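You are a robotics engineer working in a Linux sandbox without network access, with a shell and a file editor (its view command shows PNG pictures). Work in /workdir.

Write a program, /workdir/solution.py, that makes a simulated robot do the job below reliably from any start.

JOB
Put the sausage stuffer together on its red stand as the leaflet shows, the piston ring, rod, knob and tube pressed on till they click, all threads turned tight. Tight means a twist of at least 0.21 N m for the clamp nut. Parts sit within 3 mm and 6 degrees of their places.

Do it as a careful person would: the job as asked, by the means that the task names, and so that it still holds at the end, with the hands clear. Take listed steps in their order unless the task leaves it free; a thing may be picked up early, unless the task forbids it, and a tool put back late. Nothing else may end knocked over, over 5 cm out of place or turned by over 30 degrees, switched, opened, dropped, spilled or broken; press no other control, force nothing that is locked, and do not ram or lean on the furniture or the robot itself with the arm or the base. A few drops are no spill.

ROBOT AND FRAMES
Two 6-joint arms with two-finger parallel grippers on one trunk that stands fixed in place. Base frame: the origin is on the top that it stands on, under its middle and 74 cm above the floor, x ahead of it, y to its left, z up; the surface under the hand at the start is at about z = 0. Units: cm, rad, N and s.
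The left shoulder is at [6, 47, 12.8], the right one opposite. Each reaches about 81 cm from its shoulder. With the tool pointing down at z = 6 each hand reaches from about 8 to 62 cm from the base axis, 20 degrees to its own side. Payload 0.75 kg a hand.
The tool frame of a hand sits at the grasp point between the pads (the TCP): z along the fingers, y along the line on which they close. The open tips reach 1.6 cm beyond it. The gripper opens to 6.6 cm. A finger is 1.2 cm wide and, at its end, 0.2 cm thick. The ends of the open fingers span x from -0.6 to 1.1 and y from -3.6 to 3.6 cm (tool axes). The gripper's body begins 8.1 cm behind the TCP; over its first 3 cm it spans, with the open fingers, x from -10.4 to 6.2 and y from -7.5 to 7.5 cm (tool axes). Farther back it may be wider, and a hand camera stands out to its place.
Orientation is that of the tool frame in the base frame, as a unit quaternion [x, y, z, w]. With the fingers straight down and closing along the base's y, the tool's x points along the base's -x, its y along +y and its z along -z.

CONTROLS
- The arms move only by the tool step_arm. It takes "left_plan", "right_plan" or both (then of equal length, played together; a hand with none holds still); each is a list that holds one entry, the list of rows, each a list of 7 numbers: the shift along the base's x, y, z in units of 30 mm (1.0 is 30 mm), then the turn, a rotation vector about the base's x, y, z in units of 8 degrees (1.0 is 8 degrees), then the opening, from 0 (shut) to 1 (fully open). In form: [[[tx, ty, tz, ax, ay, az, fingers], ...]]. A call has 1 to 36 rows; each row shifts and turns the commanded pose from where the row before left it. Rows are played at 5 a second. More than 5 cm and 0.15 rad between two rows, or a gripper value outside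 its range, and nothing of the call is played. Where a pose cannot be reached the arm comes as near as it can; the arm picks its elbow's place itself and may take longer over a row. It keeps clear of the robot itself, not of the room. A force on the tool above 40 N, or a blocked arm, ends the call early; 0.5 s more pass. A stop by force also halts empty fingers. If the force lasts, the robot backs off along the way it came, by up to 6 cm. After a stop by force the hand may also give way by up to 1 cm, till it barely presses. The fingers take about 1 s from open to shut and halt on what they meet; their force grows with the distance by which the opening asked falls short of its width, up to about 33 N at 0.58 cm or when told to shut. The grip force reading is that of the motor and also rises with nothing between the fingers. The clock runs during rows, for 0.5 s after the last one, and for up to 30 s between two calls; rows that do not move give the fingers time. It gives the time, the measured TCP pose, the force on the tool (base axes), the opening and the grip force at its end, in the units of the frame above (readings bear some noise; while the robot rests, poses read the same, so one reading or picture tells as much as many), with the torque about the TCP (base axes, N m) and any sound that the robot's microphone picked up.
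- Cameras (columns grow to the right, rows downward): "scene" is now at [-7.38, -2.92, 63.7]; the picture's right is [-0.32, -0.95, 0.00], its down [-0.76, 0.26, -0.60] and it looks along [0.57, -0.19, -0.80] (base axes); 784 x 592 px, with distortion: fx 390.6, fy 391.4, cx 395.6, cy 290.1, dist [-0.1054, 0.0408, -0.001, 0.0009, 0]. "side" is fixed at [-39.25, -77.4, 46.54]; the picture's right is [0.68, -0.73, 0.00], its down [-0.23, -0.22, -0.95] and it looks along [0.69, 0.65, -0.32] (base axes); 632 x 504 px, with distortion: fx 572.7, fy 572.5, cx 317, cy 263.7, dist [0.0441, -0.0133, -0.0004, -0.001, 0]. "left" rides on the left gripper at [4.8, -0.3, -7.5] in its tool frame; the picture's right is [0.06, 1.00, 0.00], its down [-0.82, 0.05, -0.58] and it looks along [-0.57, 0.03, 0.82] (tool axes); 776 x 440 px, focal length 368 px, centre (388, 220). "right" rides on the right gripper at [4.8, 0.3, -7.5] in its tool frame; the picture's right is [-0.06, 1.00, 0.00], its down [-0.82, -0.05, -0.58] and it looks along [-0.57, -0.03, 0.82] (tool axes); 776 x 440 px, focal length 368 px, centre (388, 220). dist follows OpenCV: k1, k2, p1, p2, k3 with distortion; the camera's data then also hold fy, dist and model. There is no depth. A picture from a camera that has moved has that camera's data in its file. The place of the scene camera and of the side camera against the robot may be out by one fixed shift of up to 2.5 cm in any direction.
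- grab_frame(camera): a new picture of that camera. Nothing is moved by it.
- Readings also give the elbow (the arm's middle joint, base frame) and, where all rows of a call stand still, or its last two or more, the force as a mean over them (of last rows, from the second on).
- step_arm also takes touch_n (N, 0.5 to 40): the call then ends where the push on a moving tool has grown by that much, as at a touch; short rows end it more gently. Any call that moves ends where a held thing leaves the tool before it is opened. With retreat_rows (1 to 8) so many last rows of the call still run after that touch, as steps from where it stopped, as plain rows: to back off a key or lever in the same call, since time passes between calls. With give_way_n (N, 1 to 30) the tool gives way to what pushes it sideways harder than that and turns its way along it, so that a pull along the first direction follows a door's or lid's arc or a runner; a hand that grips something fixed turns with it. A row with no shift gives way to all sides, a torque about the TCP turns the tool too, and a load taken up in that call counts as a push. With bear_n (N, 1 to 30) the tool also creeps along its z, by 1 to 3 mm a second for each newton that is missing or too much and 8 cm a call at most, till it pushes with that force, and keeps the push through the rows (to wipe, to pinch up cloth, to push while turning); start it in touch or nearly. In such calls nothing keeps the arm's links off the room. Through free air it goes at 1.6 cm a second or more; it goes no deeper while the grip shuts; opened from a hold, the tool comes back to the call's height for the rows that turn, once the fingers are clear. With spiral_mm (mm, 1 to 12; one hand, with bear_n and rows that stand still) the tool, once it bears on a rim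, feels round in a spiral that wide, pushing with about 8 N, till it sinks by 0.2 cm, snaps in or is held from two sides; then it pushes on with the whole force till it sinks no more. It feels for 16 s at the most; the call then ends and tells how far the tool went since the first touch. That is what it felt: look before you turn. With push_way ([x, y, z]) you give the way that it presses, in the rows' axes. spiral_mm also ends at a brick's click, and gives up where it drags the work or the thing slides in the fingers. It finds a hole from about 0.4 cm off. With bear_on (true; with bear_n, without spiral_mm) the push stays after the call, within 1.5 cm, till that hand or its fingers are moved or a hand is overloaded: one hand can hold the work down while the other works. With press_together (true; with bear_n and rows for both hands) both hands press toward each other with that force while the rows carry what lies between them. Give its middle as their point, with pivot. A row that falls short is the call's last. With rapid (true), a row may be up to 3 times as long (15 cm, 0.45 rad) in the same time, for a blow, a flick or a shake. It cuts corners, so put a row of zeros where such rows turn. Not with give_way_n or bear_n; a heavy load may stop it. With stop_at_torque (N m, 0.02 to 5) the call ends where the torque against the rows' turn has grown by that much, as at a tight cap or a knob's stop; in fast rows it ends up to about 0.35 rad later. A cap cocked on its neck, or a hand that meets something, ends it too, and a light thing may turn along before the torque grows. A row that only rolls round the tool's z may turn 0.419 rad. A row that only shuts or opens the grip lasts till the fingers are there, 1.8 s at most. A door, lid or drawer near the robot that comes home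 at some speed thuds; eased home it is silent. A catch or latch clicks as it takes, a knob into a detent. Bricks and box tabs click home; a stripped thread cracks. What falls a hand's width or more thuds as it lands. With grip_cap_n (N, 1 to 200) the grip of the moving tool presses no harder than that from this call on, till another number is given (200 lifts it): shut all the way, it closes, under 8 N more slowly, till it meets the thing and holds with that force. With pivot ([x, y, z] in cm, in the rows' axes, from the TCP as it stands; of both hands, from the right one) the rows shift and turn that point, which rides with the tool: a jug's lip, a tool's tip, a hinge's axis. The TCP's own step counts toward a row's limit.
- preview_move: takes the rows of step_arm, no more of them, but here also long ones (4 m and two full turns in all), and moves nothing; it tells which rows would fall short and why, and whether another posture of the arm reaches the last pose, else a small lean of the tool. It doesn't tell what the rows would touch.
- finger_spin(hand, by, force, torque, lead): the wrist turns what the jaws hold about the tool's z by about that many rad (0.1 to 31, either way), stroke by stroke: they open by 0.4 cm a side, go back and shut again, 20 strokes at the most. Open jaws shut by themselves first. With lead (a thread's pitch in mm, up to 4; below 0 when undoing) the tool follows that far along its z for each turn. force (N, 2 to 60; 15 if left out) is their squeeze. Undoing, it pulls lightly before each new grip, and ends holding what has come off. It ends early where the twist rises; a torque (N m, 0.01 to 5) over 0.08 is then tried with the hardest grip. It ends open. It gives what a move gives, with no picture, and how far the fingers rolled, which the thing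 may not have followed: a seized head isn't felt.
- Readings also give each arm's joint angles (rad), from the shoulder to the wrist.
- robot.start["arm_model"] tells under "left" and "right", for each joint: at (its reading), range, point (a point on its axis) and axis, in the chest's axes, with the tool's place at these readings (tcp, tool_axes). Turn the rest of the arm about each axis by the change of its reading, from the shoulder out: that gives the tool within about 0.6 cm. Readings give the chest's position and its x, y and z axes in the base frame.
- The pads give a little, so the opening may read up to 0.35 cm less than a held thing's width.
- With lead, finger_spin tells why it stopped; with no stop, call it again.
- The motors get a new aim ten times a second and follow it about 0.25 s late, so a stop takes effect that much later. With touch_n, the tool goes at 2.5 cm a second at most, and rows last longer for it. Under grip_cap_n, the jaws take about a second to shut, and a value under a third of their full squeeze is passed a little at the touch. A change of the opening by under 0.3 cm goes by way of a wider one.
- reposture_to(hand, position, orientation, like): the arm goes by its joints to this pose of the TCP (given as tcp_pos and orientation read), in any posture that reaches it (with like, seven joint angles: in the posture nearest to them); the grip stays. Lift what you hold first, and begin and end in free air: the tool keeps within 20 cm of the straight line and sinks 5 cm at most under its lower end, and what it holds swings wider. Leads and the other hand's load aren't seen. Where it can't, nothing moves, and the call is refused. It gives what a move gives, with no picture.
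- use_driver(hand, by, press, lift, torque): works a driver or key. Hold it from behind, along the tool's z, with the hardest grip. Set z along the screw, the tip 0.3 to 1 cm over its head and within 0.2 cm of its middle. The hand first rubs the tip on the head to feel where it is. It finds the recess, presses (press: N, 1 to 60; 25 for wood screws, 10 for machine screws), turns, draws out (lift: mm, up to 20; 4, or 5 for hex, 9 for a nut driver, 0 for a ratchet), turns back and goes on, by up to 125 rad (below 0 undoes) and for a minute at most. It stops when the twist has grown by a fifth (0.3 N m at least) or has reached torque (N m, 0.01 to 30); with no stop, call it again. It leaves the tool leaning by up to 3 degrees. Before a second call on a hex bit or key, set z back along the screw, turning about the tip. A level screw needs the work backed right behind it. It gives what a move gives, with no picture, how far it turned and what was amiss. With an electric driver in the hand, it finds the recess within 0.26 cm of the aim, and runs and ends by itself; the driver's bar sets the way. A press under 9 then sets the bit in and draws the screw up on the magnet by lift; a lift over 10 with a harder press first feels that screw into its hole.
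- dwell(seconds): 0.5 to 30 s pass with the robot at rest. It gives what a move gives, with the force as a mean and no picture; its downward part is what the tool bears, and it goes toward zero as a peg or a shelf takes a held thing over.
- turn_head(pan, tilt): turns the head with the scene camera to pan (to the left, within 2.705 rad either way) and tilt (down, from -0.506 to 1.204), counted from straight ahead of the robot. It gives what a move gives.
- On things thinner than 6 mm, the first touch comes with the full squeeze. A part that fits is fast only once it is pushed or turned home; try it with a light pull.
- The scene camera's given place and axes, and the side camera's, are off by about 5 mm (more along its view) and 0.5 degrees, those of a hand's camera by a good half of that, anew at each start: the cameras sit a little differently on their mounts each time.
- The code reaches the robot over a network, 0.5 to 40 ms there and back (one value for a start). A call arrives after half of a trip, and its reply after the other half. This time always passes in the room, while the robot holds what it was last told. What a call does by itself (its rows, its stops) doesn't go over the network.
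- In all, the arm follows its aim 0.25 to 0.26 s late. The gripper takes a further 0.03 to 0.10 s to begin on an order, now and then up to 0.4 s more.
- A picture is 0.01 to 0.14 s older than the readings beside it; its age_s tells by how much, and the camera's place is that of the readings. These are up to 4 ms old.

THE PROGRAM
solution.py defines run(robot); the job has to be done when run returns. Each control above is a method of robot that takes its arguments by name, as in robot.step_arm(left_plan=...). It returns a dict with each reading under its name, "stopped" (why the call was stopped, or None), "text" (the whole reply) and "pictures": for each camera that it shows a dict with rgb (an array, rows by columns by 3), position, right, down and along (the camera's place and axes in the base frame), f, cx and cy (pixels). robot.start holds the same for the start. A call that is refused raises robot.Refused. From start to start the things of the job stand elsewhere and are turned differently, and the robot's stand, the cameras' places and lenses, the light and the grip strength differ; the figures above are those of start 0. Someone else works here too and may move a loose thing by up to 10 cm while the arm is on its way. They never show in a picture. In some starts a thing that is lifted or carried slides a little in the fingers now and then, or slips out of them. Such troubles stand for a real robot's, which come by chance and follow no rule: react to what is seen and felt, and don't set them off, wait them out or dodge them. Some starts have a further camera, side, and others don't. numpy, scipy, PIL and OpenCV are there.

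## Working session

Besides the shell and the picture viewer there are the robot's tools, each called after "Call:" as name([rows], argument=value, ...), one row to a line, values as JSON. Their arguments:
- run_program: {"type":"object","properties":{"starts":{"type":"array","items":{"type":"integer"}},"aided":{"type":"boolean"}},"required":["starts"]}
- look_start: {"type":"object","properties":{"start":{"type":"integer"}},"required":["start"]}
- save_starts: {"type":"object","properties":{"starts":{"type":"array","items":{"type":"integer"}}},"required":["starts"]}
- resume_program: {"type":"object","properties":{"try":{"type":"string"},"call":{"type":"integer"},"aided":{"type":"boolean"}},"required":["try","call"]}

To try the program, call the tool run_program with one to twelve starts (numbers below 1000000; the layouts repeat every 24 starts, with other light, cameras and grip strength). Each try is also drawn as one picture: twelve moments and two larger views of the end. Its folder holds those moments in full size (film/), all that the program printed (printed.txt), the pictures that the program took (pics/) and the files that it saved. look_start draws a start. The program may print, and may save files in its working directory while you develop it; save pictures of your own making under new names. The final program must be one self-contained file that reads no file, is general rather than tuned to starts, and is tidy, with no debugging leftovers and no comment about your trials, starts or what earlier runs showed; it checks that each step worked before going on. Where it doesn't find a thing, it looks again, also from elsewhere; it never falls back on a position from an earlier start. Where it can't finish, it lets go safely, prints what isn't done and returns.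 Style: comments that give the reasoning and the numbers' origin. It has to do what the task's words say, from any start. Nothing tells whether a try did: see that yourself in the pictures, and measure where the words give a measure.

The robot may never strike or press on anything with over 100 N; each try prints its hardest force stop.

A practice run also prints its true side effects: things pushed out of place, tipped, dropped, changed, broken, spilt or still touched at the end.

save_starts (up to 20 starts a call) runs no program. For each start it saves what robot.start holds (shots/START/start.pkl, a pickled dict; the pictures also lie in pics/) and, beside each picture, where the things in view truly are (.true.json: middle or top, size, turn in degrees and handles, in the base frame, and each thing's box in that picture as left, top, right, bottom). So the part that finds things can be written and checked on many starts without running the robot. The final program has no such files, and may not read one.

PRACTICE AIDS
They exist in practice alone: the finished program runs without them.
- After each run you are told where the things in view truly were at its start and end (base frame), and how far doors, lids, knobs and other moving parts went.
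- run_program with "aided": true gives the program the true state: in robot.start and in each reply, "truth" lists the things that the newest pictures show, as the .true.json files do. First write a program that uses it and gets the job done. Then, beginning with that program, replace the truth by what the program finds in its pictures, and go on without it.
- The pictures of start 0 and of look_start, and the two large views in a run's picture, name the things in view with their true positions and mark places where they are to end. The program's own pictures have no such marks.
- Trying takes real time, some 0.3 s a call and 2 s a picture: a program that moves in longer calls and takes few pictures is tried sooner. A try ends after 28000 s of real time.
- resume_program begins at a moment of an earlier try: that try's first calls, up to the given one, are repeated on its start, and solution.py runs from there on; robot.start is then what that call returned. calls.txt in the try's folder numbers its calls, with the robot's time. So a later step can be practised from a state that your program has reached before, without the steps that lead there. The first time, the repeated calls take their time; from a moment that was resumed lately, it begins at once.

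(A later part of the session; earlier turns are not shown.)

```bash
cd /workdir; cat src/a_geo.py; cat src/c_see.py; cat dev/wrap.py
```

```text
"""Put the sausage stuffer together with the right arm, in the leaflet's order.

The arm's readings are degrees off and its joints stick, while the fits are half a
millimetre wide. So the program first calibrates the arm on pictures of the fixed stand,
and then, for each part: finds it, picks it up, measures how it lies in the fingers,
steers the part (not the hand) to its place, and checks that it sits there.

Units are cm, rad, N and s. A pose is a 4 x 4 matrix; a twist is a shift and a rotation
vector, both along the base axes, about the origin of the pose that it is applied to.
"""
import itertools

import cv2
import numpy as np

# ---------------------------------------------------------------- poses

EYE = np.eye(4)
UP = np.array([0.0, 0.0, 1.0])
inv = np.linalg.inv
norm = np.linalg.norm


def rot(vector):
    return cv2.Rodrigues(np.array(vector, float))[0]


def rotvec(R):
    """Rotation vector of R; written out because OpenCV's rounds tiny turns to zero."""
    v = np.array([R[2, 1] - R[1, 2], R[0, 2] - R[2, 0], R[1, 0] - R[0, 1]]) / 2
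    sine, cosine = norm(v), (np.trace(R) - 1) / 2
    if cosine < -0.9:
        return cv2.Rodrigues(np.array(R))[0].ravel()
    return v * np.arctan2(sine, cosine) / max(sine, 1e-12)


def pose(p=(0, 0, 0), R=EYE[:3, :3]):
    T = np.eye(4)
    T[:3, :3], T[:3, 3] = R, p
    return T


def turned(x=0.0, y=0.0, z=0.0):
    """A pure rotation, by a rotation vector in degrees."""
    return pose(R=rot(np.radians([x, y, z])))


def shifted(x=0.0, y=0.0, z=0.0):
    return pose((x, y, z))


def put(T, points):
    return np.asarray(points) @ T[:3, :3].T + T[:3, 3]


def nudge(T, twist):
    return pose(T[:3, 3] + twist[:3], rot(twist[3:]) @ T[:3, :3])


def twist_to(goal, T):
    return np.r_[goal[:3, 3] - T[:3, 3], rotvec(goal[:3, :3] @ T[:3, :3].T)]


def carry(origin, point):
    """Matrix that restates a twist about `origin` as a twist about `point`."""
    A = np.eye(6)
    A[:3, 3:] = np.cross(EYE[:3, :3], point - origin).T
    return A


def in_axes(T):
    """Matrix that restates a twist along T's own axes along the base axes."""
    return np.kron(np.eye(2), T[:3, :3])


def unit(v):
    return v / np.maximum(norm(v, axis=-1, keepdims=True), 1e-12)


def grid(*axes):
    return np.stack(np.meshgrid(*axes, indexing="ij"), -1).reshape(-1, len(axes))


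def span(reach, step):
    """Values from -reach to reach, zero among them."""
    n = int(round(reach / step))
    return np.arange(-n, n + 1) * step


# ---------------------------------------------------------------- solids

EDGE_STEP = 0.25  # between samples on an edge: 9 px at the fingers, 3 px from high above


class Lathe:
    """A solid of revolution about z, from its (radius, z) outline.

    `blind` lists the outline's corners that show no usable edge in a picture.
    """

    def __init__(self, outline, T=EYE, blind=()):
        self.outline, self.T, self.blind = np.array(outline, float), T, blind

    def edges(self, eye):
        """Points and directions of the circles, and of the silhouette seen from `eye`."""
        eye = put(inv(self.T), eye)
        points, ways = [], []
        for i, (r, z) in enumerate(self.outline):
            if r > 0 and i not in self.blind:
                a = np.linspace(0, 2 * np.pi, int(2 * np.pi * r / EDGE_STEP) + 8, endpoint=False)
                points.append(np.c_[r * np.cos(a), r * np.sin(a), z + 0 * a])
                ways.append(np.c_[-np.sin(a), np.cos(a), 0 * a])
        for (r0, z0), (r1, z1) in zip(self.outline, self.outline[1:]):
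            if z1 - z0 < 0.05:
                continue
            slope = (r1 - r0) / (z1 - z0)
            cosine = (r0 + slope * (eye[2] - z0)) / np.hypot(*eye[:2])
            n = int((z1 - z0) / EDGE_STEP) + 1
            t = (np.arange(n) + 0.5) / n
            for side in (-1, 1) if abs(cosine) < 1 else ():
                a = np.arctan2(eye[1], eye[0]) + side * np.arccos(cosine)
                r = r0 + (r1 - r0) * t
                points.append(np.c_[r * np.cos(a), r * np.sin(a), z0 + (z1 - z0) * t])
                ways.append(np.tile([slope * np.cos(a), slope * np.sin(a), 1], (n, 1)))
        return put(self.T, np.vstack(points)), np.vstack(ways) @ self.T[:3, :3].T

    def hit(self, eye, rays):
        """Distance along each ray to the surface, infinite where it misses."""
        o, d = put(inv(self.T), eye), rays @ self.T[:3, :3]
        best = np.full(len(d), np.inf)
        with np.errstate(all="ignore"):
            for (r0, z0), (r1, z1) in zip(self.outline, self.outline[1:]):
                if z0 == z1:
                    t = (z0 - o[2]) / d[:, 2]
                    r = np.hypot(o[0] + t * d[:, 0], o[1] + t * d[:, 1])
                    best = np.where((t > 0) & (t < best) & ((r - r0) * (r - r1) <= 0), t, best)
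                    continue
                slope = (r1 - r0) / (z1 - z0)
                u, v = r0 + slope * (o[2] - z0), slope * d[:, 2]
                a = d[:, 0] ** 2 + d[:, 1] ** 2 - v * v
                b = d[:, :2] @ o[:2] - u * v
                root = np.sqrt(b * b - a * (o[:2] @ o[:2] - u * u))
                for t in (-b - root) / a, (-b + root) / a:
                    z = o[2] + t * d[:, 2]
                    best = np.where((t > 0) & (t < best) & ((z - z0) * (z - z1) <= 0), t, best)
        return best


class Slab:
    """A flat box with rounded corners, from z = 0 up."""

    def __init__(self, half_x, half_y, corner, height):
        a = (np.arange(4)[:, None] + np.linspace(0, 1, 4)).ravel() * np.pi / 2
        signs = np.repeat([[1, 1], [-1, 1], [-1, -1], [1, -1]], 4, axis=0)
        self.rim = signs * [half_x - corner, half_y - corner] + corner * np.c_[np.cos(a), np.sin(a)]
        self.sides = np.roll(self.rim, -1, axis=0) - self.rim
        self.height = height
        out = unit(self.sides[:, ::-1] * [1, -1])
        self.normals = np.vstack([np.c_[out, np.zeros(len(out))], UP, -UP])
        self.offsets = np.r_[(out * self.rim).sum(1), height, 0]

    def edges(self, eye):
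        points, ways = [], []
        for (start, side), z in itertools.product(zip(self.rim, self.sides), (0, self.height)):
            n = int(norm(side) / EDGE_STEP) + 1
            points.append(np.c_[start + side * (np.arange(n)[:, None] + 0.5) / n, np.full(n, z)])
            ways.append(np.tile(np.r_[side, 0], (n, 1)))
        return np.vstack(points), np.vstack(ways)

    def hit(self, eye, rays):
        slant = rays @ self.normals.T
        with np.errstate(all="ignore"):
            t = (self.offsets - self.normals @ eye) / slant
        enter = np.where(slant < 0, t, -np.inf).max(1)
        leave = np.where(slant > 0, t, np.inf).min(1)
        return np.where((enter < leave) & (enter > 0), enter, np.inf)


class Wires:
    """Bare straight edges that hide nothing."""

    def __init__(self, ends, count):
        ends = np.array(ends, float)
        ways = ends[:, 1] - ends[:, 0]
        t = np.linspace(0.1, 0.9, count)[:, None]
        self.points = (ends[:, None, 0] + t * ways[:, None]).reshape(-1, 3)
        self.ways = np.repeat(ways, count, axis=0)

    def edges(self, eye):
        return self.points, self.ways

    def hit(self, eye, rays):
        return np.full(len(rays), np.inf)


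# ---------------------------------------------------------------- pictures

class Picture:
    """One picture, the pose of its camera, and the maps that the searches read."""

    def __init__(self, data, camera=None, mount=None, opening=None):
        self.rgb = data["rgb"]
        given = np.array([data["right"], data["down"], data["along"]]).T
        self.camera = pose(data["position"], given) if camera is None else camera
        self.focal = np.array([data["f"], data.get("fy", data["f"])])
        self.centre = np.array([data["cx"], data["cy"]]) - 0.5
        self.dist = data.get("dist")
        # The square root evens out the grain between dark and bright places.
        self.fine = cv2.GaussianBlur(16 * np.sqrt(self.rgb.astype(np.float32) + 4), (0, 0), 0.7)
        logs = np.log(cv2.GaussianBlur(self.rgb.astype(np.float32), (0, 0), 1.0) + 6)
        self.hue = logs @ np.float32([[0, 1, 0], [1, -1, -1], [0, 0, 1]])  # see COLOURS
        self.table = np.zeros(3)
        self.open = np.zeros(self.rgb.shape[:2], np.uint8)
        self.open[4:-4, 4:-4] = 1
        if mount is not None:
            self.mask_fingers(mount, opening)

    def mask_fingers(self, mount, opening):
        """Close the wedge behind each finger's outline, and the finger's base below it."""
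        fingers = np.zeros_like(self.open)
        for side in (-1, 1):
            tip, heel, inner, outer = finger_corners(opening, side)
            base = np.array([3.0, side * (opening / 2 + 1.0), -5.2])
            wedge = [tip, heel, inner, base, outer + 0.8 * (outer - tip)]
            wedge, base = [self.pixels(put(inv(mount), p)) for p in (wedge, [base, base + [0, side, 0]])]
            far = [wedge[k] + 900 * unit(wedge[k] - wedge[k0]) for k, k0 in ((2, 1), (4, 0))]
            for corners in [wedge[0], wedge[1], *far], [base[0], base[0] + 30 * (base[1] - base[0]), far[0]]:
                cv2.fillConvexPoly(fingers, cv2.convexHull(np.int32(np.round(corners))), 1)
        self.open[cv2.dilate(fingers, np.ones((9, 9), np.uint8)) > 0] = 0

    def pixels(self, seen):
        """Pixels of points given in the camera's own frame; far outside for those behind it."""
        xy = np.clip(seen[..., :2] / np.maximum(seen[..., 2:], 0.1), -50, 50)
        if self.dist is not None:
            k1, k2, p1, p2, k3 = self.dist
            x, y = xy[..., 0], xy[..., 1]
            rr = np.minimum(x * x + y * y, 2.5)
            skew = np.stack([2 * p1 * x * y + p2 * (rr + 2 * x * x),
                             2 * p2 * x * y + p1 * (rr + 2 * y * y)], -1)
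            xy = xy * (1 + rr * (k1 + rr * (k2 + rr * k3)))[..., None] + skew
        return np.where(seen[..., 2:] > 0.1, xy * self.focal + self.centre, -1e3)

    def project(self, points):
        return self.pixels(put(inv(self.camera), points))

    def read(self, image, pixels):
        ij = np.rint(pixels).astype(int)
        return image[ij[..., 1].clip(0, len(image) - 1), ij[..., 0].clip(0, image.shape[1] - 1)]

    def shows(self, points, bodies):
        """Which points are in view: not behind a finger or one of the (solids, pose) bodies."""
        eye = self.camera[:3, 3]
        seen = self.read(self.open, self.project(points)) > 0
        rays, reach = unit(points - eye), norm(points - eye, axis=1)
        for solids, T in bodies:
            for solid in solids:
                i = np.flatnonzero(seen)
                seen[i] = solid.hit(put(inv(T), eye), rays[i] @ T[:3, :3]) > reach[i] - 0.06
        return seen

    def outline(self, solids, T, others=()):
        """The body's visible edge samples: points, and their normals in the picture."""
        eye = put(inv(T), self.camera[:3, 3])
        points, ways = (np.vstack(v) for v in zip(*(s.edges(eye) for s in solids)))
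        points, ways = put(T, points), unit(ways) @ T[:3, :3].T
        seen = self.shows(points, [(solids, T), *others])
        points, ways = points[seen], ways[seen]
        along = unit(self.project(points + 0.01 * ways) - self.project(points))
        return points, along[:, ::-1] * [-1, 1]

    def nearest_edges(self, pixels, normals, reach):
        """Along each normal: sub-pixel offset and strength of the best edge within reach."""
        steps = np.arange(-reach - 1, reach + 1.01, 0.5)
        profile = 0
        for aside in (-1, 0, 1):
            line = (pixels + aside * normals[:, ::-1] * [-1, 1])[:, None] + steps[:, None] * normals[:, None]
            profile += cv2.remap(self.fine, line.astype(np.float32), None, cv2.INTER_LINEAR,
                                 borderMode=cv2.BORDER_REPLICATE) / 3
        strength, steps = contrast(profile[:, 2:] - profile[:, :-2]), steps[2:-2]
        before, here, after = strength[:, :-2], strength[:, 1:-1], strength[:, 2:]
        merit = here * (here >= before) * (here > after) * np.exp(-(steps / reach) ** 2)
        best = np.arange(len(pixels)), merit.argmax(1)
        bend = np.minimum(before[best] - 2 * here[best] + after[best], -1e-6)
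        offset = steps[best[1]] + np.clip(0.25 * (before[best] - after[best]) / bend, -0.5, 0.5)
        return offset, here[best] * (merit[best] > 0)

    def evidence(self, solids, T, others, reach):
        """What the edges say about a twist of the body: information matrix, pull, and the
        share of its visible outline that lies on an edge of the picture."""
        points, normals = self.outline(solids, T, others)
        if len(points) < 8:
            return np.zeros((6, 6)), np.zeros(6), 0.0
        pixels = self.project(points)
        offset, strength = self.nearest_edges(pixels, normals, reach)
        slide = np.stack([((self.project(points + 0.01 * e) - pixels) * normals).sum(1) / 0.01
                          for e in EYE[:3, :3]], 1)
        J = np.c_[slide, np.cross(points - T[:3, 3], slide)]
        # A clear edge is good to 0.7 px; faint ones (grain is about 2) and far ones count less.
        weight = np.clip((strength - 2) / 8, 0, 1) / (1 + (offset / (0.3 * reach)) ** 2) / 0.7 ** 2
        share = np.mean((strength > 3.5) & (np.abs(offset) < 1.2))
        return J.T @ (J * weight[:, None]), J.T @ (weight * offset), share


def contrast(change):
    """Size of a change of colour; hue counts double, as shadows and gloss leave it alone."""
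    grey = change.mean(-1)
    return np.sqrt(grey ** 2 + 4 * ((change - grey[..., None]) ** 2).sum(-1))


def spread(shift, turn_degrees, axes=EYE):
    """Covariance of a twist from its standard deviations along the given axes."""
    sigma = np.r_[np.broadcast_to(shift, 3), np.radians(np.broadcast_to(turn_degrees, 3))]
    return in_axes(axes) @ np.diag(sigma ** 2) @ in_axes(axes).T


def fit(pictures, solids, guess, doubt, others=(), reaches=(8, 6, 4, 3, 2.5, 2), start=None):
    """Pull a body onto the edges in the pictures, held to `guess` by the covariance `doubt`.

    Returns its pose, the best share of outline that any picture confirms, and the covariance.
    """
    T, prior = guess if start is None else start, inv(doubt)
    for reach in reaches:
        information, pull, shares = zip(*(p.evidence(solids, T, others, reach) for p in pictures))
        covariance = inv(sum(information) + prior)
        T = nudge(T, covariance @ (sum(pull) + prior @ twist_to(guess, T)))
    return T, max(shares), covariance




# ======== development wrapper (not part of the final program)
import pickle as _pk, time as _tm, traceback as _tb, os as _os, re as _re
np.set_printoptions(precision=2, suppress=True, linewidth=220)
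_LOG, _FITS, _ST = [], [], {"job": None, "n": 0}
_NAMES={'base seal':'seal','stuffer barrel':'barrel','piston':'piston','yoke bar':'yoke','guide bush':'bush','piston ring':'ring','push rod':'rod','clamp nut':'nut','palm knob':'knob','stuffing tube':'tube'}
_STD = ("t:", "left_", "right_", "chest", "head", "right joints", "left joints", "truth")
class _Rec:
    def __init__(s, robot):
        s._r, s.start, s.Refused = robot, robot.start, robot.Refused
    def __getattr__(s, name):
        def call(**kw):
            r = getattr(s._r, name)(**kw)
            _ST["n"] += 1
            e = {k: v for k, v in r.items() if k != "pictures"}
            pics = {c: dict(p, rgb=cv2.imencode(".png", p["rgb"])[1]) for c, p in (r.get("pictures") or {}).items()}
            for c, p in (r.get("pictures") or {}).items(): _ST["last"] = (_ST["n"], p["rgb"]); _IDS[id(p["rgb"])] = _ST["n"]; _KEEP.append(p["rgb"]); del _KEEP[:-40]
            job = _ST["job"]
            _LOG.append(dict(n=_ST["n"], name=name, kw=kw, r=e, pics=pics, aim=None if job is None else job.arm.aim))
            if name != "grab_frame":
                sd = "left" if "left_plan" in kw or kw.get("hand") == "left" else "right"
                extra = " | ".join(l for l in r["text"].split("\n") if l.strip() and not l.startswith(_STD))
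                rows = len(kw.get(sd + "_plan", [[]])[0]); opt = {k: v for k, v in kw.items() if "plan" not in k}
                print(f"  #{_ST['n']} t{r.get('t')} {name[:4]} {sd[0]}{rows} {opt or ''} p{r.get(sd+'_tcp_pos')} F{r.get(sd+'_force')} Mz{r.get(sd+'_ft_torque',[0]*3)[2]} q6 {r.get(sd+'_joint angles',[0])[-1]} w{r.get(sd+'_gripper_width')} g{r.get(sd+'_finger_force')} {extra[:400]}")
            elif r.get("truth") and job is not None and job.arm.calibration:
                S = job.stand; c = min([np.array([x, y, 0]) for x in (35.9, 30.9) for y in (-20.78, -15.78)], key=lambda c: norm(c - S[:3, 3]))
                near = [(f"{_NAMES[t['name']]}", np.round(np.array(t["centre"]) - c, 2).tolist(), t["tilt"], t.get("yaw")) for t in r["truth"] if t["name"] in _NAMES and (_NAMES[t["name"]] == _ST.get("cur"))]
                if job.held:
                    H = job.arm.pose @ job.held[1]; near.append(("believed", np.round((inv(S) @ H @ middle_of(kind_of(job.held[0])))[:3, 3], 2).tolist()))
                print(f"  #{_ST['n']} pic truth", near)
            return r
        return call
_IDS, _KEEP = {}, []
_fit = fit
def fit(pictures, solids, guess, doubt, others=(), *a, **k):
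    out = _fit(pictures, solids, guess, doubt, others, *a, **k)
    import sys
    who = sys._getframe(1).f_code.co_name
    if who == "fitted": who = "firm" if a[0][0] == 10 else "loose"
    if who not in ("sight", "search", "measure_mount"):
        name = next((n for n, s in SOLIDS.items() if s is solids), "other"); job = _ST["job"]; p = pictures[-1]
        rel = twist_to(inv(job.stand) @ out[0], EYE); d = twist_to(out[0], guess)
        ax = job.stand[:3, :3].T @ out[0][:3, 2]
        print(f"    fit {who} {name} share {out[1]:.2f} moved mm{d[:3]*10} deg{np.degrees(d[3:])} at{rel[:3]} axis{np.degrees(ax[:2])} sd{np.sqrt(np.diag(out[2]))[:3]*10}")
        _FITS.append(dict(n=_IDS.get(id(p.rgb)), who=who, name=name, guess=guess, doubt=doubt, T=out[0], share=out[1], camera=p.camera, mount=job.arm.calibration.mount, width=job.arm.width,
                          others=[(next((n for n, s in SOLIDS.items() if s is so), None), T) for so, T in others], table=p.table, q=job.arm.q, stand=job.stand))
    return out
def _trace(cls, *names):
    for n in names:
        if not hasattr(cls, n): continue
        def make(f, n):
            def g(self, *a, **k):
                if a and isinstance(a[0], str): _ST["cur"] = a[0].split()[0]
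                print(f"> {n} {[x for x in a if isinstance(x,(str,int,float))]} cpu{_tm.process_time():.0f}")
                r = f(self, *a, **k)
                if isinstance(r, (tuple, float, bool, int)) and len(str(r)) < 80: print(f"< {n} {r}")
                if n == "survey":
                    print("stand", self.stand[:2, 3], np.degrees(rotvec(self.stand[:3, :3])[2]), "cal", self.arm.calibration.x[:12] * 1e3, "foot", self.room.leaflet_foot, "clutter", len(self.room.posts["clutter"]))
                    print({k: T[:3, 3].round(1).tolist() for k, T in self.parts.items()})
                return r
            return g
        setattr(cls, n, make(getattr(cls, n), n))
_lower, _settle = Job.lower, Arm.settle
def _lower2(self, goal, *a):
    r = _lower(self, goal, *a); H = self.arm.pose @ self.held[1]
    print(f"    lower to {a[0]:.2f}: {r:.2f} aside(base) {(H[:3, 3] - put(goal, r * UP)) * 10}"); return r
def _settle2(self, goal, way, tol, point=(0, 0, 0)):
    _settle(self, goal, way, tol, point); print("    settled", (put(self.pose, point) - put(goal, point)) * 10)
Job.lower, Arm.settle = _lower2, _settle2
_trace(Job, *globals().get("_TRACED", "survey pick bring let_go hunt press wrench tighten check enter lay_down measure_held".split()))
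# state after each step, for resume_program
_CL = {c.__name__: c for c in (Job, Arm, Room, Kinematics, Calibration, Picture)}
class _P(_pk.Pickler):
    def persistent_id(s, o):
        if isinstance(o, _Rec): return "robot"
        if isinstance(o, type) and o.__name__ in _CL: return o.__name__
class _U(_pk.Unpickler):
    def persistent_load(s, k): return _ST["robot"] if k == "robot" else _CL[k]
def _saving(n):
    f = getattr(Job, n)
    def g(self, *a):
        _ST["step"] = _ST.get("step", 0) + 1
        if _ST["step"] <= _ST.get("skip", 0): return
        r = f(self, *a)
        print(f"= step {_ST['step']} {n} {a} done at call {_ST['n']} cpu{_tm.process_time():.0f}")
        with open(f"state{_ST['step']}.pkl", "wb") as h: _P(h).dump((_ST["n"], _ST["step"], dict(self.__dict__, views=[])))
        return r
    setattr(Job, n, g)
for _n in {s[0] for s in STEPS}: _saving(_n)
_init = Job.__init__
def _new(self, robot):
    _ST["robot"] = robot
    if "_RESUME" in globals():
        import io, base64
        _ST["n"], _ST["skip"], self.__dict__ = _U(io.BytesIO(base64.b64decode(_RESUME))).load()
        self.arm.read(robot.start)
        if not hasattr(self, "home"): self.home = np.array([0.625, -0.225, 1.4, 0, 1.97, 0.62])
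    else: _init(self, robot)
    _ST["job"] = self
Job.__init__ = _new
_run = run
def run(robot):
    st = robot.start
    _LOG.append(dict(n=0, name="start", kw={}, r={k: v for k, v in st.items() if k != "pictures"}, pics={c: dict(p, rgb=cv2.imencode(".png", p["rgb"])[1]) for c, p in (st.get("pictures") or {}).items()}))
    try:
        import contextlib
        with open("trace.txt", "w", buffering=1) as f, contextlib.redirect_stdout(f):
            try: _run(_Rec(robot))
            except Exception: print(_tb.format_exc())
    finally:
        _pk.dump(dict(log=_LOG, fits=_FITS), open("log.pkl", "wb"))
        T = open("trace.txt").read().split("\n")
        print("\n".join([l[:300] for l in T if l and not l.startswith((" ", ">", "<", "{", "stand ", "="))][-6:]))
```

```bash
cd /workdir; cat src/c_see2.py; cat src/d_kin.py src/d_kin2.py; cat dev/tr.sh; cat dev/state.py; ls dev
```

```text
# ---------------------------------------------------------------- finding things by colour

# Colours as (brightness, redness, blueness) = log G, log R/G, log B/G, each less the table's,
# which takes out the light and the camera's cast. Medians and spreads are of pixels on the parts.
RED = (-0.8, 0.95, 0.04), (0.5, 0.3, 0.12)
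COLOURS = {
    "table": ((0.0, 0.0, 0.0), (0.4, 0.05, 0.05)),
    "stand": RED,
    "yoke": RED,
    "seal": ((-0.27, 0.68, -0.42), (0.3, 0.14, 0.14)),
    "piston": ((0.27, 0.10, 0.13), (0.2, 0.05, 0.05)),
    "ring": ((-1.15, 0.17, 0.05), (0.35, 0.12, 0.12)),
    "rod": ((-0.13, 0.15, 0.03), (0.25, 0.09, 0.1)),
    "barrel": ((0.2, 0.04, 0.14), (0.15, 0.05, 0.04)),
    "bush": ((-0.25, 0.35, -0.79), (0.45, 0.1, 0.27)),
    "nut": ((-0.92, 0.10, 0.11), (0.3, 0.07, 0.07)),
    "knob": ((-0.55, 0.33, -0.06), (0.3, 0.09, 0.1)),
    "tube": ((0.36, 0.11, 0.12), (0.25, 0.05, 0.05)),
}

# The table top is searched in cells: from the arms' bases to past the leaflet's foot,
# and from the right edge to the neighbouring kit.
CELL = 0.4
CELLS_X, CELLS_Y = np.arange(0, 60, CELL), np.arange(-60, 26, CELL)
CELLS = grid(CELLS_X, CELLS_Y)


def likeness(hue, kind):
    middle, sigma = COLOURS[kind]
    return np.exp(-0.5 * (((hue - middle) / sigma) ** 2).sum(-1) ** 2 / 4)


def table_hue(pictures):
    """The commonest colour where the table lies in these pictures of one camera."""
    points = grid(np.arange(10, 48), np.arange(-40, 10), [0])
    hues = np.vstack([p.read(p.hue, p.project(points[p.shows(points, ())])) for p in pictures])
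    middle = np.median(hues, 0)
    for width in (0.12, 0.08, 0.05, 0.05):
        middle = np.median(hues[norm((hues - middle)[:, 1:], axis=1) < width], 0)
    return middle


def plan_view(pictures, kind, z):
    """How like `kind` each cell looks at this height, and how well it is seen, by picture.
    Steep views count most, as less stands in their way."""
    points = np.c_[CELLS, np.full(len(CELLS), z)]
    like, weight = [], []
    for p in pictures:
        pixels = p.project(points)
        like.append(likeness(p.read(p.hue, pixels) - p.table, kind))
        weight.append(p.read(p.open, pixels) * unit(points - p.camera[:3, 3])[:, 2] ** 4)
    shape = len(pictures), len(CELLS_X), len(CELLS_Y)
    return np.reshape(like, shape), np.reshape(weight, shape)


def footprint(kind, T):
    """Filter that answers a body seen from above: plus on it, minus in a band round it."""
    n = 2 * int(9 / CELL) + 1
    points = np.c_[grid(*[(np.arange(n) - n // 2) * CELL] * 2), np.zeros(n * n)]
    eye = 1000 * UP
    reach = [s.hit(put(inv(T), eye), unit(points - eye) @ T[:3, :3]) for s in SOLIDS[kind]]
    body = np.isfinite(reach).any(0).reshape(n, n).astype(np.uint8)
    if kind == "barrel":  # its far wall shows through it, so it looks solid
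        body = (norm(points, axis=1) < 3).reshape(n, n).astype(np.uint8)
    disc = [cv2.getStructuringElement(cv2.MORPH_ELLIPSE, (k, k)) for k in (3, 7)]
    band = cv2.dilate(body, disc[1]) - cv2.dilate(body, disc[0])
    return body / body.sum() - 0.9 * band / band.sum()


def middle_of(kind):
    """The middle of a part's axis, in its own frame."""
    return shifted(z=max(s.height if isinstance(s, Slab) else s.outline[:, 1].max()
                         for s in SOLIDS[kind]) / 2)


def resting(kind):
    """The poses in which a part can rest on the table, its middle over the origin: on its
    underside first, then on each other edge of its outline's hull that has the centre of mass
    over it, its top towards x. Long thin parts don't stay standing."""
    if kind == "yoke":
        return [EYE]
    outline, poses = SOLIDS[kind][0].outline, []
    r, z = ((outline[1:] + outline[:-1]) / 2).T
    centre = np.average(z, weights=r * r * np.diff(outline[:, 1])) * UP
    hull = cv2.convexHull(np.float32(np.vstack([outline, outline * [-1, 1]])))[:, 0]
    for a, b in zip(hull, np.roll(hull, -1, axis=0)):
        T = turned(y=np.degrees(abs(np.arctan2(b[1] - a[1], b[0] - a[0])))) @ inv(middle_of(kind))
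        ends, top = put(T, [(a[0], 0, a[1]), (b[0], 0, b[1])]), put(T, centre)
        stable = ends[:, 0].min() - 0.1 < top[0] < ends[:, 0].max() + 0.1
        if stable and a[0] + b[0] >= 0 and norm(b - a) > max(0.8, 0.4 * (top[2] - ends[0, 2])):
            poses.append(shifted(z=-ends[0, 2]) @ T)
    return [T for T in sorted(poses, key=lambda T: -T[2, 2]) if T[2, 2] > -0.1 or kind not in SYMMETRIC]


def laid_out(kind):
    """How a part lies at the start: the rod in the rack's block, the rings on its rails, and
    the tube on its collar and tip."""
    if kind == "tube":
        return resting(kind)[1:2]
    return [shifted(z={"rod": 0.8, "seal": 1.7, "ring": 1.7}.get(kind, 0))]


def colour_heights(kind, rest):
    """The heights at which a resting part's colour is looked for."""
    if rest[2, 2] > 0.99 and kind in ("rod", "barrel", "piston", "knob"):
        return {"rod": [7, 9, 11, 13, 15], "barrel": [2, 6, 10], "piston": [0.8], "knob": [2.3]}[kind]
    z = put(rest, part_points(kind))[:, 2]
    return [0.25 * z.min() + 0.75 * z.max() if abs(rest[2, 2]) > 0.99 else z.mean()]


def search(pictures, kind, rests, allowed, others, count=4):
    """Candidates for a part among the allowed cells, best first, as (merit, pose).

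    Colour proposes them; the merit joins it with the share of the outline found as edges.
    """
    found = []
    for rest in rests:
        headings = range(0, 360, 12) if kind == "yoke" or abs(rest[2, 2]) < 0.99 else [0]
        views = [plan_view(pictures, kind, z) for z in colour_heights(kind, rest)]
        like = np.mean([(v * w).sum(0) / (w.sum(0) + 0.02) for v, w in views], 0)
        answers = np.array([cv2.filter2D(like, -1, footprint(kind, turned(z=h) @ rest)) for h in headings])
        score = np.where(allowed, answers.max(0).ravel(), 0)
        for _ in range(count):
            cell = score.argmax()
            if score[cell] < max(0.1, 0.4 * max([c for c, _ in found], default=0)):
                break
            heading = headings[answers.reshape(len(headings), -1)[:, cell].argmax()]
            found.append((score[cell], shifted(*CELLS[cell]) @ turned(z=heading) @ rest))
            score[norm(CELLS - CELLS[cell], axis=1) < 2.5] = 0
    ranked = []
    for colour, T in sorted(found, key=lambda f: -f[0])[:count * len(rests)]:
        middle = (T @ middle_of(kind))[None, :3, 3]
        clear = [p for p in pictures if p.shows(middle, others)[0]]
        clear = sorted(clear, key=lambda p: norm(p.camera[:3, 3] - middle))[:4]
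        if clear:
            T = fit(clear, SOLIDS[kind], T, spread([0.5, 0.5, 0.1], [0.1, 0.1, 6]), others, (8, 6, 4, 3, 2))[0]
            share = np.mean([p.evidence(SOLIDS[kind], T, others, 2)[2] for p in clear])
            ranked.append((share * np.sqrt(colour), T))
    return sorted(ranked, key=lambda f: -f[0])


def find_stand(picture):
    """Rough pose of the stand in the head camera's picture: red on its plate, none beside it."""
    red = likeness(picture.hue - picture.table, "stand")
    on = grid(np.linspace(-4.4, 4.4, 7), np.linspace(-6.9, 6.9, 9), [0.6])
    off = np.vstack([grid(np.linspace(-4, 4, 5), [-8.3, 8.3], [0.6]),
                     grid([-5.8, 5.8], [-7, -6, -5, 5, 6, 7], [0.4])])
    spots = grid(np.arange(15, 55, 0.5), np.arange(-45, 10, 0.5), [0])
    best = 0.3, None
    for heading in span(45, 5):
        T = turned(z=heading)
        on_red, off_red = (picture.read(red, picture.project(spots[:, None] + put(T, p))).mean(1)
                           for p in (on, off))
        score = on_red - off_red
        if score.max() > best[0]:
            best = score.max(), shifted(*spots[score.argmax()]) @ T
    return best[1]


def spot_stand(picture, guess):
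    """Move a guess of the stand across the view, by up to 160 px, onto the red in the picture."""
    step, margin = 4, 40
    red = ((likeness(picture.hue - picture.table, "stand") - 0.25) * picture.open)[::step, ::step]
    pixels = grid(*(np.arange(n) * step for n in red.shape))[:, ::-1]
    seen = inv(guess) @ picture.camera
    rays = unit(np.c_[(pixels - picture.centre) / picture.focal, np.ones(len(pixels))]) @ seen[:3, :3].T
    body = np.isfinite([s.hit(seen[:3, 3], rays) for s in SOLIDS["stand"][:2]]).any(0)
    body = body.reshape(red.shape).astype(np.uint8)
    pattern = 1.7 * body - 0.7 * cv2.dilate(body, np.ones((7, 7), np.uint8))
    match = cv2.matchTemplate(np.float32(np.pad(red, margin)), np.float32(pattern), cv2.TM_CCORR)
    across = step * (np.array(cv2.minMaxLoc(match)[3]) - margin) / picture.focal
    return nudge(guess, np.r_[picture.camera[:3, :2] @ across * inv(seen)[2, 3], 0, 0, 0])


# ---------------------------------------------------------------- the arm's model

JOINTS = [0, 1, 3, 4, 5, 6]  # the reading at index 2 belongs to no joint


class Kinematics:
    """The right arm as its model gives it, and as it truly is: each joint is off by a
    constant and sags with the weight that it carries."""

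    def __init__(self, model, chest):
        self.rest = np.array(model["at"])[JOINTS]
        self.points = np.array(model["point"])[JOINTS] + chest
        self.axes = unit(np.array(model["axis"])[JOINTS])
        self.limits = np.array(model["range"])[JOINTS]
        u, _, v = np.linalg.svd(np.array(model["tool_axes"]).T)
        self.tool = pose(np.array(model["tcp"]) + chest, u @ v)
        self.offset, self.sag = np.zeros(6), np.zeros(6)

    def forward(self, q):
        """Tool pose, and each joint's axis and a point on it."""
        R, t, axes, points = EYE[:3, :3], np.zeros(3), [], []
        for axis, point, angle in zip(self.axes, self.points, q - self.rest):
            axes.append(R @ axis)
            points.append(R @ point + t)
            R = R @ rot(axis * angle)
            t = points[-1] - R @ point
        return pose(t, R) @ self.tool, np.array(axes), np.array(points)

    def jacobian(self, q):
        T, axes, points = self.forward(q)
        return T, np.c_[np.cross(axes, T[:3, 3] - points), axes].T

    def load(self, q):
        """Gravity's torque on each joint, in units of the hand's weight at 30 cm. The hand's
        mass lies about 12 cm behind the TCP; forearm and upper arm weigh about as much."""
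        T, axes, points = self.forward(q)
        masses = [(1, 0.3 * points[1] + 0.7 * points[2]), (2, points[3]), (5, put(T, [0, 0, -12]))]
        return sum(-np.cross(axes, middle - points)[:, 2] * (np.arange(6) <= last)
                   for last, middle in masses) / 30

    def bent(self, q):
        return q + self.offset + self.sag * self.load(q)

    def true(self, q):
        return self.forward(self.bent(q))[0]

    def solve(self, goal, q=None):
        """The readings at which the tool truly has this pose, or None: those near q, or
        else those with the elbow up and the wrist within half a turn of its middle."""
        fresh = q is None
        if fresh:
            way = goal[:2, 3] - 20 * goal[:2, 2] - self.points[0, :2]  # to the wrist
            waist = np.arctan2(way[1], way[0])
            q = np.array([waist, 0, 1.5, 0, 1.4, waist - np.arctan2(-goal[0, 1], goal[1, 1])])
        for _ in range(20):
            if fresh:
                q[5] = (q[5] + np.pi) % (2 * np.pi) - np.pi
            T, J = self.jacobian(self.bent(q))
            error = twist_to(goal, T)
            if np.abs(error).max() < 2e-4:
                # Keep off the joints' ends, and off the stretched elbow, where the arm is soft.
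                inside = (q > self.limits[:, 0] + 0.04) & (q < self.limits[:, 1] - 0.04)
                return q if inside.all() and q[2] > 0.45 and q[4] > 0.15 else None
            step = np.linalg.lstsq(J, error, rcond=1e-5)[0]
            q = q + step * min(1, 0.5 / np.abs(step).max())
        return None


class Calibration:
    """Fits an arm's joint offsets and sag, its camera's mount and the stand's place to all
    pictures of the stand at once. What a picture says is kept as a sighting:
    (readings, stand in the camera's frame, information and pull along the stand's axes)."""

    # Expected sizes: offsets of some degrees, sag of one, and the mount as the fingers show it.
    SIGMA = np.r_[[0.06] * 6, [0.02] * 6, [0.03] * 3, [0.003] * 3]

    def __init__(self, kinematics, mount, stand, stand_doubt):
        self.kinematics, self.sightings = kinematics, []
        self.first_mount = self.mount = mount
        self.first_stand = self.stand = stand
        self.sigma = np.r_[self.SIGMA, stand_doubt]
        self.x = np.zeros(21)

    def camera(self, q):
        return self.kinematics.true(q) @ self.mount

    def play(self, q, point, joint_doubt=0.0006):
        """Covariance of the twist, about `point`, by which a picture may differ from the model.
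        The default is the encoders' step of 1.5 mrad and the readings' rounding."""
        T, J = self.kinematics.jacobian(self.kinematics.bent(q))
        J = carry(T[:3, 3], point) @ J * joint_doubt
        return J @ J.T + spread(0.015, 0.04)

    def sight(self, picture, q, others=(), reach=2):
        """Fit the stand in one picture, near to where the model expects it."""
        picture.camera = self.camera(q)
        doubt = self.play(q, self.stand[:3, 3], 0.001 * reach)
        T = fit([picture], SOLIDS["stand"], self.stand, doubt, others, (max(reach, 4), reach))[0]
        information, pull, share = picture.evidence(SOLIDS["stand"], T, others, reach)
        A = in_axes(T)
        return (q, inv(picture.camera) @ T, A.T @ information @ A, A.T @ pull), share

    def solve(self):
        model = self.kinematics
        for _ in range(2):
            normal, right = np.diag(self.sigma ** -2), -self.x / self.sigma ** 2
            at, A = self.stand[:3, 3], in_axes(self.stand)
            for q, seen, information, pull in self.sightings:
                T, J = model.jacobian(model.bent(q))
                camera = T @ self.mount
                J = carry(T[:3, 3], at) @ J
                G = -np.c_[J, J * model.load(q), carry(camera[:3, 3], at) @ in_axes(T), -np.eye(6)[:, [0, 1, 5]]]
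                information = A @ information @ A.T
                pull = A @ pull + information @ twist_to(camera @ seen, self.stand)
                soften = G.T @ inv(np.eye(6) + information @ self.play(q, at))
                normal, right = normal + soften @ information @ G, right + soften @ pull
            self.x += np.linalg.solve(normal, right)
            model.offset, model.sag = self.x[:6], self.x[6:12]
            self.mount = nudge(self.first_mount, self.x[12:18])
            self.stand = nudge(self.first_stand, np.r_[self.x[18:20], 0, 0, 0, self.x[20]])

    def begin(self, pictures, readings):
        """From where the red lies down to sub-pixel edges. Returns the share of outline found."""
        for _ in range(2):
            self.sightings = []
            for picture, q in zip(pictures, readings):
                picture.camera = self.camera(q)
                T = spot_stand(picture, self.stand)
                information = in_axes(T).T @ inv(spread([0.4, 0.4, 3], 10, picture.camera)) @ in_axes(T)
                self.sightings.append((q, inv(picture.camera) @ T, information, np.zeros(6)))
            self.solve()
        for reach in 12, 12, 8, 8, 6, 6, 4, 4, 3, 2, 2:
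            self.sightings, shares = map(list, zip(*(self.sight(p, q, (), reach)
                                                     for p, q in zip(pictures, readings))))
            self.solve()
        for picture, q in zip(pictures, readings):
            picture.camera = self.camera(q)
        return np.mean(shares)


def measure_mount(frames, nominal, opening):
    """The camera's true place against the fingers. They are dark and stay put while the
    background changes, so a bright percentile of all frames shows just their outline."""
    outline = dict(frames[0], rgb=np.percentile([f["rgb"] for f in frames], 75, axis=0))
    edges, doubt = finger_edges(opening), spread(0.3, 0.2)
    T = fit([Picture(outline, nominal)], edges, EYE, doubt, (), (36, 30, 20, 12, 8, 4))[0]
    T = fit([Picture(f, nominal) for f in frames], edges, EYE, doubt, (), (4, 3, 2), T)[0]
    return inv(T) @ nominal


#!/bin/bash
# tr.sh run from-step to-step [width] : compact trace
awk -v a=$2 -v b=$3 'BEGIN{s=1} NR==1&&/^@/{s=$2+1} {if (s>=a && s<=b) print} /^= step/{s=$3+1}' /workdir/runs/$1/trace.txt | sed -e 's/  */ /g' -e 's/\[ /[/g' -e 's/ sd\[.*//' -e 's/moved //' -e 's/ step r/ r/' -e 's/, / /g' -e 's/ cpu[0-9]*//' -e 's/(right hand)//' -e 's/; the commanded.*//' -e "s/'//g" -e "s/stops so far[^|]*//" | grep -v -e "plan_grasp \[" -e "^ File" -e '^ *[~^]*$' | cut -c1-${4:-420}
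# state.py: load a saved Job state offline
exec(open('/workdir/dev/lib.py').read())
class U(pickle.Unpickler):
    def persistent_load(s,k): return None if k=='robot' else globals()[k]
def state(run,k):
    n,step,d=U(open(f'/workdir/runs/{run}/state{k}.pkl','rb')).load()
    j=Job.__new__(Job);j.__dict__=d;return j
ba0.pkl
boxpnp.py
col.pkl
col.py
col2.py
descent.py
exp_arm.py
exp_base.py
fing.pkl
fitfing.py
fitgeo.py
fitkin.py
fits.py
geo.py
geo0.pkl
geo1.pkl
inhand.py
kin.py
lag.py
lagdata.pkl
lagfit.py
lagkf.py
lagkf2.py
lib.py
ov.py
pred0.pkl
reach.py
rect.py
rough.py
sba.py
shapes.py
show.py
state.py
t1.py
t2.pkl
t2.py
t3.py
t4.py
t5.py
t6.py
t7.py
t8.py
tr.sh
tube.py
tube2.py
tube3.py
views.py
wrap.py
```

View /workdir/start0/pics/000_scene.png

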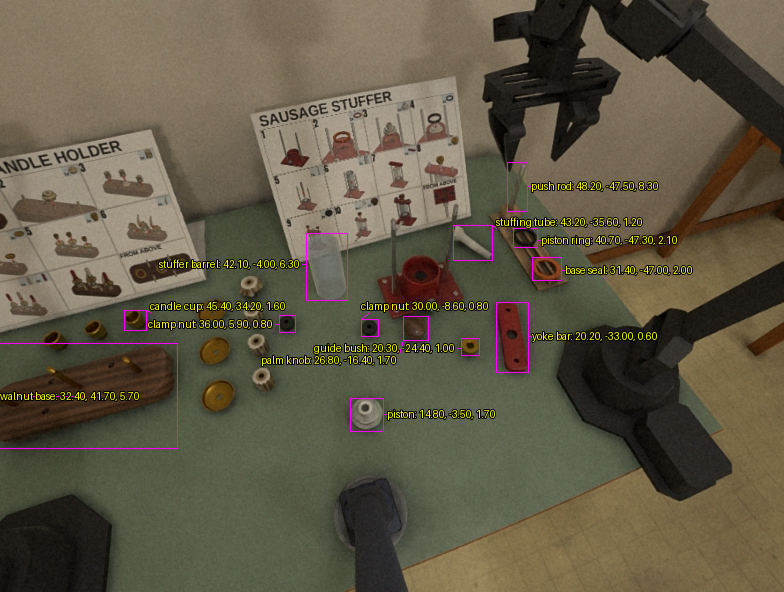

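```bash
cd /workdir; ls runs/021_start110; for s in 108 110; do echo == $s; grep -A14 Traceback runs/021_start$s/trace.txt | cut -c1-200 | tail -16; done; dev/tr.sh 021_start110 11 11 260 | grep -v measure_held | tail -40
```

```text
calls.txt
film
film.png
log.pkl
pics
printed.txt
solution.py
state1.pkl
state10.pkl
state2.pkl
state3.pkl
state4.pkl
state5.pkl
state6.pkl
state7.pkl
state8.pkl
state9.pkl
trace.txt
== 108
Traceback (most recent call last):
  File "solution.py", line 1665, in run
    try: _run(_Rec(robot))
         ~~~~^^^^^^^^^^^^^
  File "solution.py", line 1556, in run
    getattr(job, name)(*args)
    ~~~~~~~~~~~~~~~~~~^^^^^^^
  File "solution.py", line 1641, in g
    r = f(self, *a)
  File "solution.py", line 1612, in g
    r = f(self, *a, **k)
  File "solution.py", line 1509, in tighten
    twist = self.wrench((self.sight_stand(arm.look()) @ place)[:3, 3])
  File "solution.py", line 1612, in g
    r = f(self, *a, **k)
== 110
Traceback (most recent call last):
  File "solution.py", line 1665, in run
    try: _run(_Rec(robot))
         ~~~~^^^^^^^^^^^^^
  File "solution.py", line 1556, in run
    getattr(job, name)(*args)
    ~~~~~~~~~~~~~~~~~~^^^^^^^
  File "solution.py", line 1641, in g
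    r = f(self, *a)
  File "solution.py", line 1612, in g
    r = f(self, *a, **k)
  File "solution.py", line 1509, in tighten
    twist = self.wrench((self.sight_stand(arm.look()) @ place)[:3, 3])
  File "solution.py", line 1612, in g
    r = f(self, *a, **k)
> check [nut 2]
 fit sight_stand stand share 0.81 mm[-0.36 -0.58 -0.2 ] deg[0.04 0.06 -0.05] at[-0.04 -0.06 -0.02] axis[0.06 -0.04]
 fit check nut share 0.82 mm[-0.88 -0.89 -0.13] deg[0.02 0.05 0. ] at[-0.07 5.27 18.93] axis[0.1 -0.09]
 #329 t479.0 r6 p[30.72 -26.13 26.2] F[9.3 8.3 6.0] Mz-0.03 q6 -0.021 w3.78 g0.0 
 #330 pic truth [(nut [-0.02 -10.45 19.7] 0 -79.0) (nut [-0.02 0.35 19.6] 0 -154.0)]
 fit sight_stand stand share 0.86 mm[-0.14 -0.86 -0.41] deg[-0.06 -0.01 0.03] at[-0.02 -0.09 -0.04] axis[-0.01 0.06]
> wrench []
 #331 t480.0 r2 p[30.73 -26.13 26.2] F[0.9 0.5 -3.5] Mz0.0 q6 -0.021 w3.78 g0.0 
 #332 t481.3 r4 p[30.83 -26.24 21.78] F[-0.2 1.7 5.7] Mz-0.02 q6 -0.026 w3.78 g0.1 
 settled [-0.56 -0.38 2.28]
 #333 t482.2 r2 p[30.83 -26.26 21.73] F[3.2 3.4 0.6] Mz-0.02 q6 -0.033 w3.78 g0.1 
 #334 t483.3 r3 p[30.8 -26.25 21.75] F[1.5 0.7 -1.3] Mz0.01 q6 -1.206 w3.78 g0.0 
 #335 t484.2 r2 p[30.85 -26.2 21.76] F[1.4 1.2 -0.3] Mz0.02 q6 -1.216 w2.79 g32.9 
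 #336 t485.0 r1 p[30.85 -26.2 21.75] F[5.1 5.7 11.8] Mz0.02 q6 -1.216 w2.79 g33.0 
 #337 t494.6 r34 {stop_at_torque: 0.3} p[30.79 -26.07 21.67] F[3.3 3.1 5.6] Mz-0.24 q6 1.913 w2.75 g33.1 stopped in row 28 : the torque grew by the amount asked
 #338 t495.3 r1 p[30.79 -26.07 21.67] F[5.4 2.4 5.7] Mz0.24 q6 1.909 w2.75 g32.8 
 #339 t496.0 r1 p[30.78 -26.06 21.67] F[2.0 -0.6 0.7] Mz0.35 q6 1.937 w2.75 g32.2 
 #340 t496.7 r1 p[30.79 -26.06 21.67] F[1.1 1.7 1.2] Mz0.32 q6 1.965 w2.75 g32.6 
 #341 t497.4 r1 p[30.79 -26.06 21.67] F[-0.8 -0.9 -0.8] Mz0.35 q6 2.004 w2.75 g33.2 
 #342 t498.1 r1 p[30.79 -26.05 21.67] F[4.0 1.7 5.7] Mz0.34 q6 2.04 w2.75 g33.5 
 #343 t499.0 r1 p[30.79 -26.05 21.66] F[1.6 1.5 0.6] Mz0.34 q6 2.068 w2.75 g33.2 
 #344 t499.7 r1 p[30.8 -26.05 21.66] F[4.0 3.3 4.9] Mz0.35 q6 2.114 w2.75 g32.7 
 #345 t500.4 r1 p[30.8 -26.05 21.66] F[1.9 1.9 2.3] Mz0.35 q6 2.14 w2.75 g32.7 
 #346 t501.3 r2 p[30.8 -26.09 21.73] F[1.9 0.4 -3.4] Mz-0.03 q6 2.122 w3.76 g0.0 
 #347 t502.0 r1 p[30.83 -26.11 21.96] F[-9.1 -6.7 -6.6] Mz-0.05 q6 2.119 w3.76 g0.0 
 #348 t503.3 r4 p[30.85 -26.24 21.99] F[0.0 0.1 4.6] Mz-0.02 q6 2.098 w3.76 g0.1 
 settled [-0.13 0. 4.36]
 #349 t504.2 r2 p[30.84 -26.26 21.99] F[-0.8 -0.7 -3.7] Mz0.01 q6 2.089 w3.76 g0.1 
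 #350 t506.7 r9 p[30.76 -26.29 22.31] F[-3.5 -3.0 -2.9] Mz-0.01 q6 -1.218 w3.76 g0.1 
 #351 t507.6 r2 p[30.83 -26.25 22.38] F[-3.2 -3.4 -7.8] Mz-0.09 q6 -1.222 w0.72 g33.4 
Traceback (most recent call last):
<run_path>.Stuck: a nut isnt on its tie rod
```

```bash
cd /workdir; for s in 101 102 104; do echo == $s; dev/tr.sh 021_start$s 6 6 230 | grep -v -e measure_held -e "fit loose" | head -22; done
```

```text
== 101
> pick [barrel]
 #100 t152.2 r11 p[38.33 3.7 17.07] F[-10.6 -15.8 -5.0] Mz0.02 q6 -0.113 w6.59 g0.0 
 #101 pic truth [(barrel [7.48 19.85 6.3] 0 70.0)]
 fit confirm barrel share 0.28 mm[0.99 -1.03 -0.24] deg[0.12 -0.08 -0.02] at[7.59 19.75 0.12] axis[-0.09 -0.12]
barrel: the barrel has been moved
> pick [barrel]
> hunt [barrel]
 #102 t154.1 r6 p[33.98 -2.05 20.19] F[5.9 8.3 5.3] Mz0.05 q6 -0.042 w6.59 g0.1 
 #103 pic truth [(barrel [7.48 19.85 6.3] 0 70.0)]
 hunt []
 hunt []
 hunt []
 #104 t157.5 r13 p[15.07 -30.54 20.24] F[5.3 5.7 4.9] Mz0.04 q6 -0.028 w6.59 g0.0 
 #105 pic truth [(barrel [7.48 19.85 6.3] 0 70.0)]
 hunt [(np.float64(0.3) array([38.74 3.42 -0.11])) (np.float64(0.3) array([38.74 3.42 -0.11])) (np.float64(0.25) array([38.8  3.49 0.42])) (np.float64(0.25) array([38.8  3.49 0.42])) (np.float64(0.13) array([38.13 11.08 2.96])) (n
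 #106 t160.5 r8 p[32.6 -36.44 20.08] F[-8.7 -2.1 -4.1] Mz0.03 q6 -0.045 w6.59 g0.0 
 #107 pic truth [(barrel [7.48 19.85 6.3] 0 70.0)]
 hunt [(np.float64(0.3) array([38.74 3.42 -0.11])) (np.float64(0.3) array([38.74 3.42 -0.11])) (np.float64(0.25) array([38.8  3.49 0.42])) (np.float64(0.25) array([38.8  3.49 0.42])) (np.float64(0.13) array([38.13 11.08 2.96])) (n
 #108 t164.2 r10 p[34.59 -11.87 26.73] F[-9.6 -12.8 -9.7] Mz0.01 q6 -0.031 w6.59 g0.0 
 #109 pic truth [(barrel [7.48 19.85 6.3] 0 70.0)]
 hunt [(np.float64(0.31) array([38.75 3.42 -0.07])) (np.float64(0.31) array([38.75 3.42 -0.07])) (np.float64(0.21) array([39.12 4.27 -0.01])) (np.float64(0.21) array([39.12 4.27 -0.01])) (np.float64(0.11) array([36.97 0.72 -0.05])
 #110 t167.8 r9 p[16.89 -7.05 20.65] F[4.4 12.7 3.9] Mz0.0 q6 -0.044 w6.59 g0.0 
== 102
> pick [barrel]
 #118 t170.6 r13 p[46.39 -16.85 16.86] F[1.4 2.2 5.2] Mz0.0 q6 0.152 w6.56 g0.1 
 #119 pic truth [(barrel [15.58 -1.25 6.3] 0 -166.0)]
 fit confirm barrel share 0.36 mm[-0.21 -0.62 -0.72] deg[0. -0.11 0. ] at[10.61 -1.29 -0.06] axis[-0.12 0.04]
barrel: the barrel has been moved
> pick [barrel]
> hunt [barrel]
 #120 t172.7 r7 p[38.11 -22.26 26.36] F[0.1 -0.1 -7.1] Mz-0.08 q6 0.003 w6.56 g0.1 
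 #121 pic truth [(barrel [15.58 -1.25 6.3] 0 -166.0)]
 hunt []
 #122 t175.8 r12 p[48.25 -23.97 20.27] F[-13.7 -6.4 -4.0] Mz-0.01 q6 -1.377 w6.56 g0.1 
 #123 pic truth [(barrel [15.58 -1.25 6.3] 0 -166.0)]
 hunt [(np.float64(0.57) array([46.14 -16.36 -0.08])) (np.float64(0.57) array([46.14 -16.36 -0.08])) (np.float64(0.18) array([39.5  -17.01 2.73])) (np.float64(0.08) array([40.5  -14.24 2.71])) (np.float64(0.07) array([41.36 -12.07
 #124 t180.0 r13 p[46.34 -17.04 16.53] F[12.9 9.8 2.4] Mz0.01 q6 0.162 w6.56 g0.1 
 #125 pic truth [(barrel [15.58 -1.25 6.3] 0 -166.0)]
 fit confirm barrel share 0.60 mm[0.61 0. 0.87] deg[-0.01 -0.23 0.03] at[10.66 -1.29 0.01] axis[-0.19 0.05]
 #126 t181.0 r2 p[46.35 -16.98 14.5] F[1.6 0.2 5.4] Mz0.0 q6 0.166 w6.56 g0.0 
 settled [-1.08 -0.19 -1.42]
 #127 t182.9 r7 p[46.39 -16.82 10.69] F[2.1 1.6 6.2] Mz-0.05 q6 0.182 w6.56 g0.1 
 #128 t184.3 r2 p[46.39 -16.77 10.62] F[7.2 5.9 0.7] Mz0.04 q6 0.183 w5.9 g32.5 
 #129 t185.7 r4 p[46.3 -16.89 13.11] F[0.5 -0.3 -8.7] Mz0.04 q6 0.182 w5.9 g32.5 
> bring [18.5 6.6]
== 104
> pick [barrel]
 #89 t138.7 r12 p[37.23 6.01 17.34] F[-8.8 -16.9 -4.6] Mz0.04 q6 0.047 w6.55 g0.1 
 #90 pic truth [(barrel [6.78 21.25 6.3] 0 154.0)]
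 fit confirm barrel share 0.28 mm[-0.24 -0.92 -0.05] deg[0.12 -0.06 0.03] at[6.76 21.19 0.15] axis[-0.15 -0.12]
barrel: the barrel has been moved
> pick [barrel]
> hunt [barrel]
 #91 t142.6 r16 p[27.07 -10.03 26.26] F[7.1 12.3 5.8] Mz-0.01 q6 0.084 w6.55 g0.2 
 #92 pic truth [(barrel [6.78 21.25 6.3] 0 154.0)]
 hunt []
 hunt []
 hunt []
 #93 t145.2 r9 p[15.96 -30.64 19.85] F[4.1 8.8 4.3] Mz0.0 q6 0.091 w6.55 g0.1 
 #94 pic truth [(barrel [6.78 21.25 6.3] 0 154.0)]
 hunt [(np.float64(0.5) array([37.42 5.21 0.07])) (np.float64(0.5) array([37.42 5.21 0.07])) (np.float64(0.26) array([37.73 5.69 1.19])) (np.float64(0.26) array([37.73 5.69 1.19])) (np.float64(0.18) array([39.18 17.64 3.06])) (np.
 #95 t150.1 r16 p[37.3 5.6 17.0] F[-12.2 -19.3 -5.5] Mz-0.06 q6 0.03 w6.55 g0.0 
 #96 pic truth [(barrel [6.78 21.25 6.3] 0 154.0)]
 fit confirm barrel share 0.57 mm[1.32 2.11 -0.92] deg[0.1 -0.06 -0.01] at[6.76 21.22 -0.02] axis[-0.07 -0.15]
 #97 t151.1 r2 p[37.31 5.84 14.82] F[2.7 2.5 5.7] Mz0.05 q6 0.044 w6.55 g0.1 
 settled [0.02 -0.67 -0.73]
 #98 t153.1 r7 p[37.37 5.95 10.94] F[1.3 3.2 5.0] Mz0.03 q6 0.035 w6.55 g0.0 
 #99 t154.5 r2 p[37.35 5.89 11.05] F[-7.2 -12.8 -6.5] Mz0.0 q6 0.035 w5.95 g33.4 
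```

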